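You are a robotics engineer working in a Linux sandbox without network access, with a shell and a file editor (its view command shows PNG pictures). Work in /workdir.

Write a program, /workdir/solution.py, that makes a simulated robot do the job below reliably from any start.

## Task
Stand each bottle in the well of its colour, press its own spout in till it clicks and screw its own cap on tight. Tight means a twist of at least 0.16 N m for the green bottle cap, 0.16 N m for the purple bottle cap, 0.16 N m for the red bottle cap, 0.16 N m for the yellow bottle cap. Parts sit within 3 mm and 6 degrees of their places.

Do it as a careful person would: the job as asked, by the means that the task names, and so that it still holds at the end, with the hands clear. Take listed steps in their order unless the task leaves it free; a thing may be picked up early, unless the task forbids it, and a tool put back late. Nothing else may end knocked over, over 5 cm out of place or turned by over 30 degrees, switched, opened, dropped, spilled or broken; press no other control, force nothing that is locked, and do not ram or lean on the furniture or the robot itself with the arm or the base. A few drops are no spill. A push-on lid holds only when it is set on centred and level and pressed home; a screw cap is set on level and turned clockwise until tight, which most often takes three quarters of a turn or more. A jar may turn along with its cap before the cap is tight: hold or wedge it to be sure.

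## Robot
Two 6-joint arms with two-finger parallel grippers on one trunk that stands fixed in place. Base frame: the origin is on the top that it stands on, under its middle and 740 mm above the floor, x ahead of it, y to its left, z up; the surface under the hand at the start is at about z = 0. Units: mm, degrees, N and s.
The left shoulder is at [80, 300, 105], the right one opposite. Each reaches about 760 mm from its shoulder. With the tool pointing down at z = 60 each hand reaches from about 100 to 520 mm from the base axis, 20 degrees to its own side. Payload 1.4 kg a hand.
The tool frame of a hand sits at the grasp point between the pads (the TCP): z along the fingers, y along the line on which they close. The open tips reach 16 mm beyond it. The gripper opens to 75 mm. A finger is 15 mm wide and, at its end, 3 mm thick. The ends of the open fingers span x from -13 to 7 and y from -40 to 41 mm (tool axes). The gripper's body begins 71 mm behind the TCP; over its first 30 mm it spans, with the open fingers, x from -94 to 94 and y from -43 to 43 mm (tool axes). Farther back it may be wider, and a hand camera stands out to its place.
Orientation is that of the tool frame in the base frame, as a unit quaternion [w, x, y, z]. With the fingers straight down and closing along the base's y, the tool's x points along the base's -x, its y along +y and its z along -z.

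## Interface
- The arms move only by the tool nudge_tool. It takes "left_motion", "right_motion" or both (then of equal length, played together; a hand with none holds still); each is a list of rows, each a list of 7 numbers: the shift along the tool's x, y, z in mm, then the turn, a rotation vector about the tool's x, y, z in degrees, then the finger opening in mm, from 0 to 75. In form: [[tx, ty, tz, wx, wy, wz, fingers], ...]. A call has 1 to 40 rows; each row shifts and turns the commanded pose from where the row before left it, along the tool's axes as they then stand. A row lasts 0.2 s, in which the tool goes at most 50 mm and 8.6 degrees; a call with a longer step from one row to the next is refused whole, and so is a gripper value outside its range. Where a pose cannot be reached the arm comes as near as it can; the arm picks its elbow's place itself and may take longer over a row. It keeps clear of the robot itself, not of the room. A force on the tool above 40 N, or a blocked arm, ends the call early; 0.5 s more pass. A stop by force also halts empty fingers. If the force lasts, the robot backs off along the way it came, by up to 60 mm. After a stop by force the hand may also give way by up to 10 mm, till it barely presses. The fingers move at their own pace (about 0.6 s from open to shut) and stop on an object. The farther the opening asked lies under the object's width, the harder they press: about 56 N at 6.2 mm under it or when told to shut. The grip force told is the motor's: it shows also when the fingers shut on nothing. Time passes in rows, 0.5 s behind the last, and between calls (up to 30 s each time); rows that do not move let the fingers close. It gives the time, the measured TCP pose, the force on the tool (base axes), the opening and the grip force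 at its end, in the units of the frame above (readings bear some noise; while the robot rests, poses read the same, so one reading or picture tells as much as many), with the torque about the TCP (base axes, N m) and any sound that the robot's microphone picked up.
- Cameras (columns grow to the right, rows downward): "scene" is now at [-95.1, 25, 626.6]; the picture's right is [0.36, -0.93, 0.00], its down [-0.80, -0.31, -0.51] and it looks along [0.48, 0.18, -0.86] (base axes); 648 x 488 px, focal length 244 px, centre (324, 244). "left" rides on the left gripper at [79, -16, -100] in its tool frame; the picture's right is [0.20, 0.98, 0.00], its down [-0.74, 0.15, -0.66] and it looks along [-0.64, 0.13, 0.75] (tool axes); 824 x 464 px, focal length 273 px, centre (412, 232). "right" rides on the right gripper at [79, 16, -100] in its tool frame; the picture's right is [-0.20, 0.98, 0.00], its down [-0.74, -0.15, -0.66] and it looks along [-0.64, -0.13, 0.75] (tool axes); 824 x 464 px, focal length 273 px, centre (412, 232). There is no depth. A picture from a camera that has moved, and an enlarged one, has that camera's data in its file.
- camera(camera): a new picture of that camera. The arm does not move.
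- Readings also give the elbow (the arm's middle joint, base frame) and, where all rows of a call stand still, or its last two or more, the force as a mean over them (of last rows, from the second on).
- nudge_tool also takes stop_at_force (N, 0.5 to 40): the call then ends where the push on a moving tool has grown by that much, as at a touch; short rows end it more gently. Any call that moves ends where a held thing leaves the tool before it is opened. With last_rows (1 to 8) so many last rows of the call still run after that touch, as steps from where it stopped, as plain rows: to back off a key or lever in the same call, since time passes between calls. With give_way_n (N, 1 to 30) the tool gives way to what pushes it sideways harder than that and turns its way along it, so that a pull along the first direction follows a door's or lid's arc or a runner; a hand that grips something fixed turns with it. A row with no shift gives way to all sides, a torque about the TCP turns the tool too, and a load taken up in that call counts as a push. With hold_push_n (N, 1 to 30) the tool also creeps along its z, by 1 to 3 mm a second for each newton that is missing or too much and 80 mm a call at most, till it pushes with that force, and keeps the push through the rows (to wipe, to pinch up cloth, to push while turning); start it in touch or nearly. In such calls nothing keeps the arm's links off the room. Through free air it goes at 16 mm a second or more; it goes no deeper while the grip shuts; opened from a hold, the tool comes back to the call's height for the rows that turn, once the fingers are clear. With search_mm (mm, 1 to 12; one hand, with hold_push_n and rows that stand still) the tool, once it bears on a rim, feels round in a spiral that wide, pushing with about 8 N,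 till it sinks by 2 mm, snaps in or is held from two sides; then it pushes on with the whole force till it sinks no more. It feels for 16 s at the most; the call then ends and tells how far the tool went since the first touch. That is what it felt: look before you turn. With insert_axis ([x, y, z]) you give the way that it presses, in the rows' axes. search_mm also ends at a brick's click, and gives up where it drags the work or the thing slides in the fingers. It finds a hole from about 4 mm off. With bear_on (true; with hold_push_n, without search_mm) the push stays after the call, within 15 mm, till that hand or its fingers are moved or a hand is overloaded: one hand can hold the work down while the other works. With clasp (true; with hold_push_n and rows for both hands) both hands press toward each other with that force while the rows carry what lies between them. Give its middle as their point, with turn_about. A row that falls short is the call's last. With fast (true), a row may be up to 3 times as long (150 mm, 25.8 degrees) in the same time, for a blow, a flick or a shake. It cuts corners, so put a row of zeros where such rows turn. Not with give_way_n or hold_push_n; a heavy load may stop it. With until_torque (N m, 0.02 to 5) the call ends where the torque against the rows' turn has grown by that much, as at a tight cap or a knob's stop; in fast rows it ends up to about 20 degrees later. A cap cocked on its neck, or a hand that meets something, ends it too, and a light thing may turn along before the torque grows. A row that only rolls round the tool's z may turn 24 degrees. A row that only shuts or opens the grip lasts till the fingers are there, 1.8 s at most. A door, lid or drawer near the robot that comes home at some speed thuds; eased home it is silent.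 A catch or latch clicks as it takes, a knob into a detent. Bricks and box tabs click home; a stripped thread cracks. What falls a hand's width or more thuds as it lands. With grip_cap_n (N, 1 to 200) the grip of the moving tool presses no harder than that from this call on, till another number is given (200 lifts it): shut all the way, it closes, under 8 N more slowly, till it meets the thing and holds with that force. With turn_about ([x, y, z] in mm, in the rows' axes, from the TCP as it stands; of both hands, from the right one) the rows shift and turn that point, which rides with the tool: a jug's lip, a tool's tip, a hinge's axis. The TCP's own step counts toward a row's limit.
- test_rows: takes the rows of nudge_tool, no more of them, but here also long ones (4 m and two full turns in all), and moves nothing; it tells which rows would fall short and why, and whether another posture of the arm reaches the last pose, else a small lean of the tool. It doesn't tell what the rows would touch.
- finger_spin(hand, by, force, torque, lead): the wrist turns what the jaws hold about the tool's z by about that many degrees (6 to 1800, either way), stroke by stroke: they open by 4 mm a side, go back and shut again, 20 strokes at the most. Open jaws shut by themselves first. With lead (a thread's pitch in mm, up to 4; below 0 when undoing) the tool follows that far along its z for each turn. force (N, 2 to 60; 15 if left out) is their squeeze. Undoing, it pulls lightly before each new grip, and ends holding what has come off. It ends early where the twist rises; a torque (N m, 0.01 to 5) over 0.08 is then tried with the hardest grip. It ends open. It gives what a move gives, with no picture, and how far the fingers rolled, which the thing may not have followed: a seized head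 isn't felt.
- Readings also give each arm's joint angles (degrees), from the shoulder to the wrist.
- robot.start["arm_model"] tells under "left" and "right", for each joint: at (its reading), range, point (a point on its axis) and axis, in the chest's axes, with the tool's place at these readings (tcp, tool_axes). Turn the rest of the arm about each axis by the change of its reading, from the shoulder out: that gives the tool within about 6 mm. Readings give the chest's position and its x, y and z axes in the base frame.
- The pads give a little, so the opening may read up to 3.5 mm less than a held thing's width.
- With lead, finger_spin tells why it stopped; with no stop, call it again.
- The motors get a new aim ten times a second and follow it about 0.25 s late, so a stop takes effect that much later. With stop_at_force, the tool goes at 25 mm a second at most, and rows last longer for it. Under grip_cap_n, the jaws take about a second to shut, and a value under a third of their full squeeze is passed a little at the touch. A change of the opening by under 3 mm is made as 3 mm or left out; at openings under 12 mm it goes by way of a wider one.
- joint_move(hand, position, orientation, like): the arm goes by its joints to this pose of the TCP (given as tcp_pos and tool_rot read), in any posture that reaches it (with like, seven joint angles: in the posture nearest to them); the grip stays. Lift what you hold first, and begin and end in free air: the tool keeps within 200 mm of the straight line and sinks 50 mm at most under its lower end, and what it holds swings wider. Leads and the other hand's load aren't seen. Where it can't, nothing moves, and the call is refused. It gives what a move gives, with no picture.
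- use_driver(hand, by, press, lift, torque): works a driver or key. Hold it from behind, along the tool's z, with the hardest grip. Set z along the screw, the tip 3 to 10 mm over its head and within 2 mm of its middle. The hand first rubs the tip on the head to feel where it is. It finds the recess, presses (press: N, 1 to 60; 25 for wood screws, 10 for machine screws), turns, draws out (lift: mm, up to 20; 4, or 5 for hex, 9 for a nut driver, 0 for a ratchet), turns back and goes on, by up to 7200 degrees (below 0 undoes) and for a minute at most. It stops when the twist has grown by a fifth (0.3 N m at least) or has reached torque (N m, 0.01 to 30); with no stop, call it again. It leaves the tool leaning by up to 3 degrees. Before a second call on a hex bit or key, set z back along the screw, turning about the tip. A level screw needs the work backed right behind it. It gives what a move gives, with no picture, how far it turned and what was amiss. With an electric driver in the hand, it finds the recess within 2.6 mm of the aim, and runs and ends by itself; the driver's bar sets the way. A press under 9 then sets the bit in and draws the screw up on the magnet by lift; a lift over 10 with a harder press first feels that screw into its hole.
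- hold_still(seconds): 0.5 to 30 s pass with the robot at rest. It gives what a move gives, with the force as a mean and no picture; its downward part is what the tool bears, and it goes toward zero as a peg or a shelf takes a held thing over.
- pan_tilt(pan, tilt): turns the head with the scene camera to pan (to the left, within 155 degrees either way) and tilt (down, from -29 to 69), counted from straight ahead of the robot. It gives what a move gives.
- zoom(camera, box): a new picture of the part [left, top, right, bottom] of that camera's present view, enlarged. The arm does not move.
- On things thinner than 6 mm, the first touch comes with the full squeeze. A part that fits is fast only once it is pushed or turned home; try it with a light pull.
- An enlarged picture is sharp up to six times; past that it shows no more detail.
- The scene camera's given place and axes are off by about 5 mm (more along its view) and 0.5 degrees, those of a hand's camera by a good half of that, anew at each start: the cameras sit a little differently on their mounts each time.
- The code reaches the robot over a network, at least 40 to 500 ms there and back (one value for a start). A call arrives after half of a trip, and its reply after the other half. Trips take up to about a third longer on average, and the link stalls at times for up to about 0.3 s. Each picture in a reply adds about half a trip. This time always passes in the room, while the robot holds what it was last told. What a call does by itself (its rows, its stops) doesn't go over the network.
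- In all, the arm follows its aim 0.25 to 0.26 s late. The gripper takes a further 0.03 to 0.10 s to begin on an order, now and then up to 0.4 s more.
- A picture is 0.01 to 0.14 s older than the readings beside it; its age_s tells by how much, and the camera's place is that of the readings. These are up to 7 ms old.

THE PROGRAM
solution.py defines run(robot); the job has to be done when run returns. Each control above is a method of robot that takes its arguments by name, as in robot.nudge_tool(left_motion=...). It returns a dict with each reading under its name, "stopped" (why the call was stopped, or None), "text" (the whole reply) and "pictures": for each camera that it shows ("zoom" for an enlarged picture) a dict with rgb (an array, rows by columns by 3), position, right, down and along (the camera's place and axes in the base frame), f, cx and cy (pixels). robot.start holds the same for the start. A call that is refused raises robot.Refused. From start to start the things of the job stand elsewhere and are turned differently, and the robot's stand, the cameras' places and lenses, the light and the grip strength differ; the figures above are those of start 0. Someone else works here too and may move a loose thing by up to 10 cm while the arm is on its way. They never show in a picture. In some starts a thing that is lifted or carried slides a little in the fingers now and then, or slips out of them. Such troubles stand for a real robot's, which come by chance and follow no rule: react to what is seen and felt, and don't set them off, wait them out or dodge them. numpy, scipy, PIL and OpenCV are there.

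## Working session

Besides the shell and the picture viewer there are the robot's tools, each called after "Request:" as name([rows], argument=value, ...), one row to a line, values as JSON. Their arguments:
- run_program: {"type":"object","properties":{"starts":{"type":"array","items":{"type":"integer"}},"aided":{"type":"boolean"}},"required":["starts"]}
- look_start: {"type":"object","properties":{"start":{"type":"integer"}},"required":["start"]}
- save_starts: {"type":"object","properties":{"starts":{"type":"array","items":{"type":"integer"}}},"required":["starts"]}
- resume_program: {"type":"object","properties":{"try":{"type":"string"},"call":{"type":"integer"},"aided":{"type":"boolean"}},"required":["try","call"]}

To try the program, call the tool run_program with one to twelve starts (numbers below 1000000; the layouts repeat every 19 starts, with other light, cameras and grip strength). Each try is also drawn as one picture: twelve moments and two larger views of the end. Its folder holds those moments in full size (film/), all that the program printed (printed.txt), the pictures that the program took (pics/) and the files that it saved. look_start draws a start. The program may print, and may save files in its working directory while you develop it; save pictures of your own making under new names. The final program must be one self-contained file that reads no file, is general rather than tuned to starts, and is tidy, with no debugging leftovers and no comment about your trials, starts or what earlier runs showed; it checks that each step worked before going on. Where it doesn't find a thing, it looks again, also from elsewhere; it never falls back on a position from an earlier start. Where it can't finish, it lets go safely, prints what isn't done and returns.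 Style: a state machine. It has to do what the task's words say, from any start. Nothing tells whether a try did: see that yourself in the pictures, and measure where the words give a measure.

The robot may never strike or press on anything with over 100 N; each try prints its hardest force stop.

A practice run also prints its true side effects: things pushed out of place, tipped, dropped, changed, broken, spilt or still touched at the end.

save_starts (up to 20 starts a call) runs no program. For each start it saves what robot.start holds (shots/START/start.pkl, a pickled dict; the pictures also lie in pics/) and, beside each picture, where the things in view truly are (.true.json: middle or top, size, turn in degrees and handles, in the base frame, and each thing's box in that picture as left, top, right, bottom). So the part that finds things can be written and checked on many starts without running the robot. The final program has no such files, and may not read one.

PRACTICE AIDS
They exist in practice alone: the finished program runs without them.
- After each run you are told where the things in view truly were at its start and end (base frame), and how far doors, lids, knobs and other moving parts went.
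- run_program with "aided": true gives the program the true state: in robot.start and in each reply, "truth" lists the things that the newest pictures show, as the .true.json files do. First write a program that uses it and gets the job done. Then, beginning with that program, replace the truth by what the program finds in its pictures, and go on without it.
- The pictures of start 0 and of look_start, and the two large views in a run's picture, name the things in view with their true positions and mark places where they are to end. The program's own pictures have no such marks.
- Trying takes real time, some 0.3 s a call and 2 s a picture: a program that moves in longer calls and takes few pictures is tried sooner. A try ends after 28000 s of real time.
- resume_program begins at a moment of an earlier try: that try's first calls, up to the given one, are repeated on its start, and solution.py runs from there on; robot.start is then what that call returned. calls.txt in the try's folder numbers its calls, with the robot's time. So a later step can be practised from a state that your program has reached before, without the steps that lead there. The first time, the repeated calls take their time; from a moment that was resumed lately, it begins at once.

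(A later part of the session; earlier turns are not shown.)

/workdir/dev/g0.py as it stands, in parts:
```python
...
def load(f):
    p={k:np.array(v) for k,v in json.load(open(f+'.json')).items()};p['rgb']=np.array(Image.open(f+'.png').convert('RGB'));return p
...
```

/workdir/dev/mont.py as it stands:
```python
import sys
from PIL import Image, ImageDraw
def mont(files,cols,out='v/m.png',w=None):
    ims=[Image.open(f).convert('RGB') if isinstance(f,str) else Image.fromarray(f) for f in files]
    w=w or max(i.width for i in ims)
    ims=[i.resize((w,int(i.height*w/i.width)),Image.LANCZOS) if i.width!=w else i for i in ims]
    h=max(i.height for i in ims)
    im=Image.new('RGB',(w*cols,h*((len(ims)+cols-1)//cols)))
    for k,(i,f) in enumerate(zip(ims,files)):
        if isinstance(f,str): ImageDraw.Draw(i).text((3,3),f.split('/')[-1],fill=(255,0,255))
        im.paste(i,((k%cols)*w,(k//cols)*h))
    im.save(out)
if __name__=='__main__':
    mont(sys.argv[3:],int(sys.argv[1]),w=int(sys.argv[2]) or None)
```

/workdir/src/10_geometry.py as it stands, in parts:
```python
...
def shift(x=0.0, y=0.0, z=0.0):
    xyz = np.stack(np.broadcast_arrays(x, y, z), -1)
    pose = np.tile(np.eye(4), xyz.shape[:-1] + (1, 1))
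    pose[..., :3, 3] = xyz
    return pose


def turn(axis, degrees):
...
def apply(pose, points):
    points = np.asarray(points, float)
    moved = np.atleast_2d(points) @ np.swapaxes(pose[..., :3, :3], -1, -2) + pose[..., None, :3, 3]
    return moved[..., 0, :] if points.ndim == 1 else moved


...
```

Request:
run_program(starts=[12,13,14,15,16,17,18], aided=true)

```text
start 12: the program ran to its end; ended at 8 s after 11 calls; force stops 0; side effects: none; picture: runs/008_start12/film.png
truly, at the start (base frame, mm): green bottle middle [615.0, 175.0, 44.0], turned 4.0 degrees; purple bottle middle [641.0, 244.0, 44.0], turned 10.0 degrees; red bottle middle [310.0, 143.0, 44.0], turned -157.0 degrees; yellow bottle middle [529.0, 427.0, 44.0], turned 108.0 degrees; green spout middle [225.0, -144.0, 11.0], turned -55.0 degrees; green bottle cap middle [446.0, -21.0, 16.0], turned -145.0 degrees; purple spout middle [253.0, -225.0, 11.0], turned -128.0 degrees; purple bottle cap middle [93.0, 133.0, 16.0], turned -135.0 degrees; red spout middle [230.0, -46.0, 11.0], turned -176.0 degrees; red bottle cap middle [315.0, -66.0, 16.0], turned 76.0 degrees; yellow spout middle [178.0, 110.0, 11.0], turned 95.0 degrees; yellow bottle cap middle [408.0, -80.0, 16.0], turned 128.0 degrees; spout board middle [105.0, -48.0, 8.0], turned -135.0 degrees; bottle leaflet middle [601.0, -123.0, 133.0], turned -129.0 degrees
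truly, at the end (base frame, mm): green bottle middle [615.0, 175.0, 44.0], turned 4.0 degrees; purple bottle middle [641.0, 244.0, 44.0], turned 10.0 degrees; red bottle middle [310.0, 143.0, 44.0], turned -157.0 degrees; yellow bottle middle [529.0, 427.0, 44.0], turned 108.0 degrees; green spout middle [225.0, -144.0, 11.0], turned -55.0 degrees; green bottle cap middle [446.0, -21.0, 16.0], turned -145.0 degrees; purple spout middle [253.0, -225.0, 11.0], turned -128.0 degrees; purple bottle cap middle [93.0, 133.0, 16.0], turned -135.0 degrees; red spout middle [230.0, -46.0, 11.0], turned -176.0 degrees; red bottle cap middle [315.0, -66.0, 16.0], turned 76.0 degrees; yellow spout middle [178.0, 110.0, 11.0], turned 95.0 degrees; yellow bottle cap middle [408.0, -80.0, 16.0], turned 128.0 degrees
None [159.3, 459.3, 203.2] [159.7, -458.4, 203.2]

start 13: the program ran to its end; ended at 8 s after 11 calls; force stops 0; side effects: none; picture: runs/008_start13/film.png
truly, at the start (base frame, mm): green bottle middle [567.0, 125.0, 44.0], turned 50.0 degrees; purple bottle middle [619.0, 86.0, 44.0], turned -44.0 degrees; red bottle middle [355.0, 255.0, 44.0], turned 75.0 degrees; yellow bottle middle [457.0, 355.0, 44.0], turned 121.0 degrees; green spout middle [370.0, 25.0, 11.0], turned 179.0 degrees; green bottle cap middle [267.0, 266.0, 16.0], turned -85.0 degrees; purple spout middle [290.0, -73.0, 11.0], turned -154.0 degrees; purple bottle cap middle [348.0, -130.0, 16.0], turned -57.0 degrees; red spout middle [90.0, -141.0, 11.0], turned 107.0 degrees; red bottle cap middle [359.0, -232.0, 16.0], turned -41.0 degrees; yellow spout middle [229.0, 317.0, 11.0], turned 45.0 degrees; yellow bottle cap middle [527.0, 59.0, 16.0], turned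 25.0 degrees; spout board middle [175.0, 23.0, 8.0], turned -135.0 degrees
truly, at the end (base frame, mm): green bottle middle [567.0, 125.0, 44.0], turned 50.0 degrees; purple bottle middle [619.0, 86.0, 44.0], turned -44.0 degrees; red bottle middle [355.0, 255.0, 44.0], turned 75.0 degrees; yellow bottle middle [457.0, 355.0, 44.0], turned 121.0 degrees; green spout middle [370.0, 25.0, 11.0], turned 179.0 degrees; green bottle cap middle [267.0, 266.0, 16.0], turned -85.0 degrees; purple spout middle [290.0, -73.0, 11.0], turned -154.0 degrees; purple bottle cap middle [348.0, -130.0, 16.0], turned -57.0 degrees; red spout middle [90.0, -141.0, 11.0], turned 107.0 degrees; red bottle cap middle [359.0, -232.0, 16.0], turned -41.0 degrees; yellow spout middle [229.0, 317.0, 11.0], turned 45.0 degrees; yellow bottle cap middle [527.0, 59.0, 16.0], turned 25.0 degrees
None [159.1, 460.4, 203.8] [159.5, -459.9, 202.9]

start 14: the program ran to its end; ended at 9 s after 11 calls; force stops 0; side effects: none; picture: runs/008_start14/film.png
truly, at the start (base frame, mm): green bottle middle [28.0, 108.0, 44.0], turned -8.0 degrees; purple bottle middle [300.0, -156.0, 44.0], turned 180.0 degrees; red bottle middle [183.0, -34.0, 44.0], turned -176.0 degrees; yellow bottle middle [347.0, 31.0, 44.0], turned 109.0 degrees; green spout middle [545.0, -86.0, 11.0], turned -33.0 degrees; green bottle cap middle [766.0, -284.0, 16.0], turned -115.0 degrees; purple spout middle [474.0, -527.0, 11.0], turned -83.0 degrees; purple bottle cap middle [167.0, -132.0, 16.0], turned -45.0 degrees; red spout middle [468.0, -426.0, 11.0], turned 47.0 degrees; red bottle cap middle [707.0, -139.0, 16.0], turned -86.0 degrees; yellow spout middle [558.0, -277.0, 11.0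], turned -144.0 degrees; yellow bottle cap middle [672.0, -365.0, 16.0], turned 128.0 degrees; spout board middle [543.0, -390.0, 8.0], turned -45.0 degrees; bottle leaflet middle [604.0, 138.0, 133.0], turned -43.0 degrees
truly, at the end (base frame, mm): green bottle middle [28.0, 108.0, 44.0], turned -8.0 degrees; purple bottle middle [300.0, -156.0, 44.0], turned 180.0 degrees; red bottle middle [183.0, -34.0, 44.0], turned -176.0 degrees; yellow bottle middle [347.0, 31.0, 44.0], turned 109.0 degrees; green spout middle [545.0, -86.0, 11.0], turned -33.0 degrees; green bottle cap middle [766.0, -284.0, 16.0], turned -115.0 degrees; purple spout middle [474.0, -527.0, 11.0], turned -83.0 degrees; purple bottle cap middle [167.0, -132.0, 16.0], turned -45.0 degrees; red spout middle [468.0, -426.0, 11.0], turned 47.0 degrees; red bottle cap middle [707.0, -139.0, 16.0], turned -86.0 degrees; yellow spout middle [558.0, -277.0, 11.0], turned -144.0 degrees; yellow bottle cap middle [672.0, -365.0, 16.0], turned 128.0 degrees; spout board middle [543.0, -390.0, 8.0], turned -45.0 degrees
None [157.7, 460.2, 203.4] [159.9, -459.5, 201.0]

start 15: the program ran to its end; ended at 12 s after 11 calls; force stops 0; side effects: none; picture: runs/008_start15/film.png
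truly, at the start (base frame, mm): green bottle middle [610.0, 255.0, 44.0], turned -156.0 degrees; purple bottle middle [475.0, 280.0, 44.0], turned 72.0 degrees; red bottle middle [526.0, 134.0, 44.0], turned 27.0 degrees; yellow bottle middle [725.0, 111.0, 44.0], turned 156.0 degrees; green spout middle [218.0, -48.0, 11.0], turned -88.0 degrees; green bottle cap middle [-5.0, -182.0, 16.0], turned 26.0 degrees; purple spout middle [218.0, -203.0, 11.0], turned -162.0 degrees; purple bottle cap middle [234.0, -117.0, 16.0], turned -110.0 degrees; red spout middle [307.0, 199.0, 11.0], turned 147.0 degrees; red bottle cap middle [409.0, -57.0, 16.0], turned 49.0 degrees; yellow spout middle [393.0, 191.0, 11.0], turned 69.0 degrees; yellow bottle cap middle [458.0, 8.0, 16.0], turned -17.0 degrees; bottle leaflet middle [600.0, -149.0, 133.0], turned -137.0 degrees; spout board middle [105.0, -48.0, 8.0], turned -135.0 degrees
truly, at the end (base frame, mm): green bottle middle [610.0, 255.0, 44.0], turned -156.0 degrees; purple bottle middle [475.0, 280.0, 44.0], turned 72.0 degrees; red bottle middle [526.0, 134.0, 44.0], turned 27.0 degrees; yellow bottle middle [725.0, 111.0, 44.0], turned 156.0 degrees; green spout middle [218.0, -48.0, 11.0], turned -88.0 degrees; green bottle cap middle [-5.0, -182.0, 16.0], turned 26.0 degrees; purple spout middle [218.0, -203.0, 11.0], turned -162.0 degrees; purple bottle cap middle [234.0, -117.0, 16.0], turned -110.0 degrees; red spout middle [307.0, 199.0, 11.0], turned 147.0 degrees; red bottle cap middle [409.0, -57.0, 16.0], turned 49.0 degrees; yellow spout middle [393.0, 191.0, 11.0], turned 69.0 degrees; yellow bottle cap middle [458.0, 8.0, 16.0], turned -17.0 degrees
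None [160.7, 459.7, 202.4] [159.7, -458.6, 203.1]

start 16: the program ran to its end; ended at 9 s after 11 calls; force stops 0; side effects: none; picture: runs/008_start16/film.png
truly, at the start (base frame, mm): green bottle middle [179.0, 579.0, 44.0], turned -129.0 degrees; purple bottle middle [386.0, 621.0, 44.0], turned -41.0 degrees; red bottle middle [353.0, 286.0, 44.0], turned -140.0 degrees; yellow bottle middle [366.0, 554.0, 44.0], turned 98.0 degrees; green spout middle [285.0, 249.0, 24.0], turned 9.0 degrees; green bottle cap middle [393.0, 381.0, 16.0], turned 56.0 degrees; purple spout middle [338.0, 3.0, 11.0], turned 39.0 degrees; purple bottle cap middle [303.0, 95.0, 16.0], turned 101.0 degrees; red bottle cap middle [462.0, -87.0, 16.0], turned -138.0 degrees; yellow spout middle [359.0, 218.0, 11.0], turned 150.0 degrees; yellow bottle cap middle [66.0, 121.0, 16.0], turned -3.0 degrees; bottle leaflet middle [570.0, 274.0, 133.0], turned -85.0 degrees; spout board middle [208.0, 40.0, 8.0], turned -90.0 degrees
truly, at the end (base frame, mm): green bottle middle [179.0, 579.0, 44.0], turned -129.0 degrees; purple bottle middle [386.0, 621.0, 44.0], turned -41.0 degrees; red bottle middle [353.0, 286.0, 44.0], turned -140.0 degrees; yellow bottle middle [366.0, 554.0, 44.0], turned 98.0 degrees; green spout middle [285.0, 249.0, 24.0], turned 9.0 degrees; green bottle cap middle [393.0, 381.0, 16.0], turned 56.0 degrees; purple spout middle [338.0, 3.0, 11.0], turned 39.0 degrees; purple bottle cap middle [303.0, 95.0, 16.0], turned 101.0 degrees; red bottle cap middle [462.0, -87.0, 16.0], turned -138.0 degrees; yellow spout middle [359.0, 218.0, 11.0], turned 150.0 degrees; yellow bottle cap middle [66.0, 121.0, 16.0], turned -3.0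 degrees
None [158.8, 461.0, 203.4] [161.0, -460.7, 203.2]

start 17: the program ran to its end; ended at 11 s after 11 calls; force stops 0; side effects: none; picture: runs/008_start17/film.png
truly, at the start (base frame, mm): green bottle middle [605.0, 400.0, 44.0], turned -162.0 degrees; purple bottle middle [330.0, 209.0, 44.0], turned 27.0 degrees; red bottle middle [433.0, 344.0, 44.0], turned -28.0 degrees; yellow bottle middle [313.0, 279.0, 44.0], turned 64.0 degrees; green spout middle [404.0, -107.0, 11.0], turned -69.0 degrees; green bottle cap middle [367.0, -156.0, 16.0], turned -123.0 degrees; purple spout middle [328.0, -106.0, 11.0], turned -29.0 degrees; purple bottle cap middle [260.0, -77.0, 16.0], turned 73.0 degrees; red spout middle [183.0, -148.0, 11.0], turned -94.0 degrees; red bottle cap middle [242.0, 228.0, 16.0], turned 69.0 degrees; yellow spout middle [545.0, 31.0, 11.0], turned -73.0 degrees; yellow bottle cap middle [438.0, 5.0, 16.0], turned 120.0 degrees; bottle leaflet middle [676.0, -45.0, 133.0], turned -139.0 degrees; spout board middle [140.0, -13.0, 8.0], turned -135.0 degrees
truly, at the end (base frame, mm): green bottle middle [605.0, 400.0, 44.0], turned -162.0 degrees; purple bottle middle [330.0, 209.0, 44.0], turned 27.0 degrees; red bottle middle [433.0, 344.0, 44.0], turned -28.0 degrees; yellow bottle middle [313.0, 279.0, 44.0], turned 64.0 degrees; green spout middle [404.0, -107.0, 11.0], turned -69.0 degrees; green bottle cap middle [367.0, -156.0, 16.0], turned -123.0 degrees; purple spout middle [328.0, -106.0, 11.0], turned -29.0 degrees; purple bottle cap middle [260.0, -77.0, 16.0], turned 73.0 degrees; red spout middle [183.0, -148.0, 11.0], turned -94.0 degrees; red bottle cap middle [242.0, 228.0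, 16.0], turned 69.0 degrees; yellow spout middle [545.0, 31.0, 11.0], turned -73.0 degrees; yellow bottle cap middle [438.0, 5.0, 16.0], turned 120.0 degrees
None [159.7, 460.5, 203.5] [158.6, -459.8, 203.4]

start 18: the program ran to its end; ended at 11 s after 11 calls; force stops 0; side effects: none; picture: runs/008_start18/film.png
truly, at the start (base frame, mm): green bottle middle [521.0, 347.0, 44.0], turned -99.0 degrees; purple bottle middle [678.0, 196.0, 44.0], turned -168.0 degrees; red bottle middle [445.0, 267.0, 44.0], turned -168.0 degrees; yellow bottle middle [349.0, 330.0, 44.0], turned 122.0 degrees; green spout middle [273.0, 295.0, 11.0], turned -175.0 degrees; green bottle cap middle [138.0, -121.0, 16.0], turned -83.0 degrees; purple spout middle [285.0, -3.0, 11.0], turned -38.0 degrees; purple bottle cap middle [346.0, -74.0, 16.0], turned -67.0 degrees; red spout middle [252.0, 181.0, 11.0], turned -13.0 degrees; red bottle cap middle [488.0, 102.0, 16.0], turned 161.0 degrees; yellow spout middle [170.0, 143.0, 11.0], turned -1.0 degrees; yellow bottle cap middle [471.0, 19.0, 16.0], turned 95.0 degrees; spout board middle [175.0, 23.0, 8.0], turned -135.0 degrees; bottle leaflet middle [703.0, -14.0, 133.0], turned -127.0 degrees
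truly, at the end (base frame, mm): green bottle middle [521.0, 347.0, 44.0], turned -99.0 degrees; purple bottle middle [678.0, 196.0, 44.0], turned -168.0 degrees; red bottle middle [445.0, 267.0, 44.0], turned -168.0 degrees; yellow bottle middle [349.0, 330.0, 44.0], turned 122.0 degrees; green spout middle [273.0, 295.0, 11.0], turned -175.0 degrees; green bottle cap middle [138.0, -121.0, 16.0], turned -83.0 degrees; purple spout middle [285.0, -3.0, 11.0], turned -38.0 degrees; purple bottle cap middle [346.0, -74.0, 16.0], turned -67.0 degrees; red spout middle [252.0, 181.0, 11.0], turned -13.0 degrees; red bottle cap middle [488.0, 102.0, 16.0], turned 161.0 degrees; yellow spout middle [170.0, 143.0, 11.0], turned -1.0 degrees; yellow bottle cap middle [471.0, 19.0, 16.0], turned 95.0 degrees
None [158.9, 458.7, 203.3] [158.2, -460.8, 202.9]
```

```bash
cd /workdir; mkdir -p data; python3 - <<'E'
import pickle,glob,json,numpy as np,sys
sys.path.insert(0,'dev')
from mont import mont
ims=[]
for s in range(19):
    d=pickle.load(open(glob.glob(f'runs/00[78]_start{s}/log.pkl')[0],'rb'))
    th={t['name']:t for t in json.load(open(f'shots/{s}/pics/000_scene.true.json'))['things']}
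    for h in('left','right'):
        for t in json.load(open(f'shots/{s}/pics/000_{h}.true.json'))['things']: th.setdefault(t['name'],t)
    th.update({t['name']:t for t in d['truth']});d['truth']=th
    pickle.dump(d,open(f'data/m{s}.pkl','wb'));ims.append(d['full']['rgb'])
    if len(th)<14: print(s,len(th))
print([(t['f'],t['cx'],t['cy'],t['rgb'].shape) for t in d['tiles']],d['full']['f'])
mont(ims,5,w=390)
E
```

```text
13 13
16 13
[(974.2, 970.0, 730.5, (488, 648, 3)), (974.2, 324.0, 730.5, (488, 648, 3)), (974.2, -322.0, 730.5, (488, 648, 3)), (974.2, 970.0, 242.5, (488, 648, 3)), (974.2, 324.0, 242.5, (488, 648, 3)), (974.2, -322.0, 242.5, (488, 648, 3)), (974.2, 970.0, -242.5, (488, 648, 3)), (974.2, 324.0, -242.5, (488, 648, 3)), (974.2, -322.0, -242.5, (488, 648, 3))] 325.4
```

View /workdir/v/m.png

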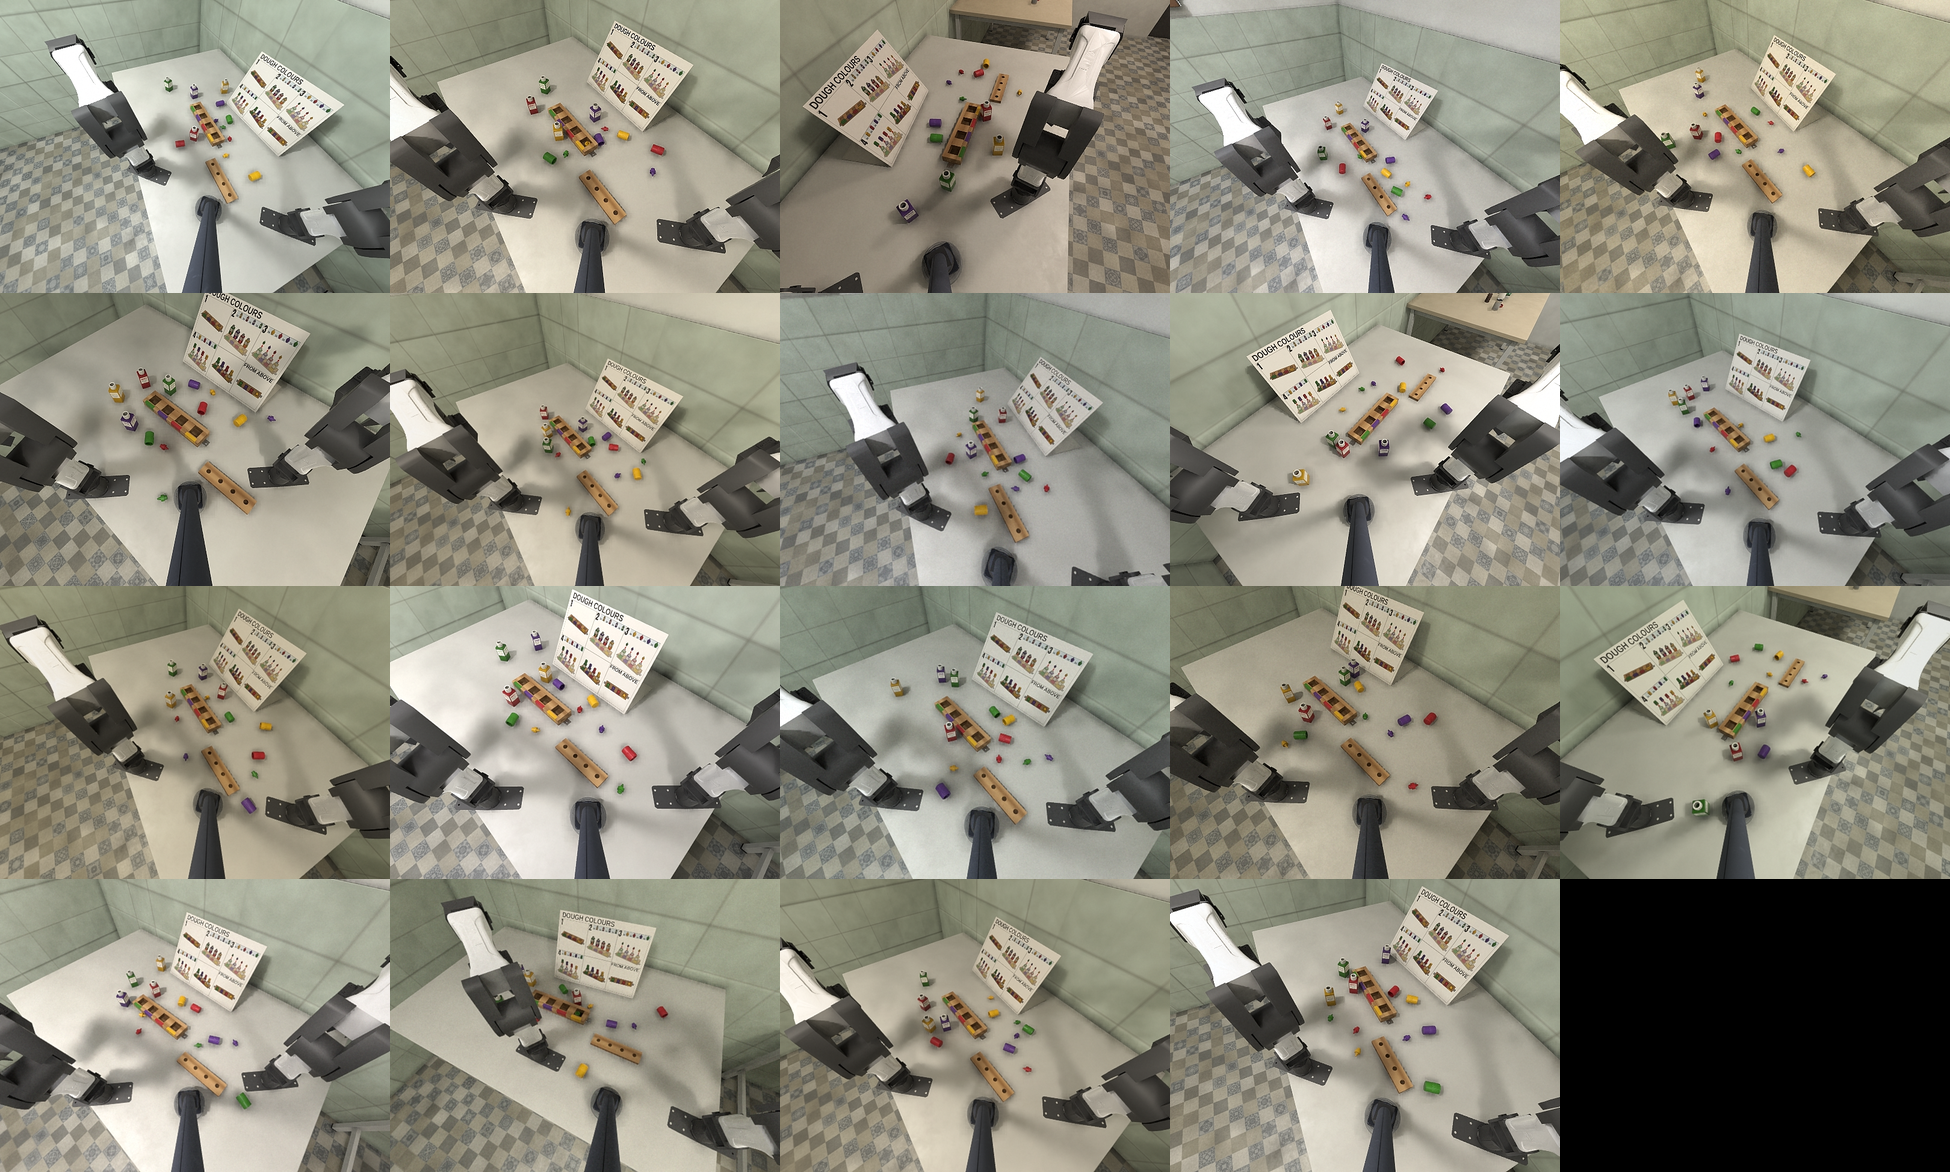

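```bash
cd /workdir; cat > dev/l0.py <<'E'
exec(open('src/10_geometry.py').read())
import pickle,sys;sys.path.insert(0,'dev')
from mont import mont
def stitch(tiles):
    cx=max(t['cx'] for t in tiles);cy=max(t['cy'] for t in tiles)
    at=[(round(cy-t['cy']),round(cx-t['cx'])) for t in tiles];h,w=tiles[0]['rgb'].shape[:2]
    rgb=np.zeros((*(np.max(at,0)+(h,w)),3),np.uint8)
    for (j,i),t in zip(at,tiles): rgb[j:j+h,i:i+w]=t['rgb']
    return dict(tiles[0],rgb=rgb,cx=cx,cy=cy)
if __name__=='__main__':
  ims=[]
  for s in (1,8,11,16):
    d=pickle.load(open(f'data/m{s}.pkl','rb'));p=stitch(d['tiles']);t=d['truth']['bottle leaflet']
    M=shift(*t['centre'][:2])@turn(Z,t['yaw'])@shift(y=-96.5)@turn(X,62)
    a,b=np.meshgrid(np.arange(-230,230,.5),np.arange(320,-20,-.5));P=apply(M,np.stack([a,b,0*a],-1).reshape(-1,3))-p['position']
    uv=np.stack([p['cx']+p['f']*(P@p['right'])/(P@p['along']),p['cy']+p['f']*(P@p['down'])/(P@p['along'])],-1).reshape(*a.shape,2).astype(np.float32)
    r=cv2.remap(p['rgb'],uv[...,0],uv[...,1],cv2.INTER_LINEAR)
    for i in range(-200,201,50):
        for j in range(0,301,50): cv2.circle(r,((i+230)*2,(320-j)*2),3,(255,0,255),-1)
    ims.append(r)
  mont(ims,2,w=800)
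E
python3 dev/l0.py
```

```text
(no output)
```

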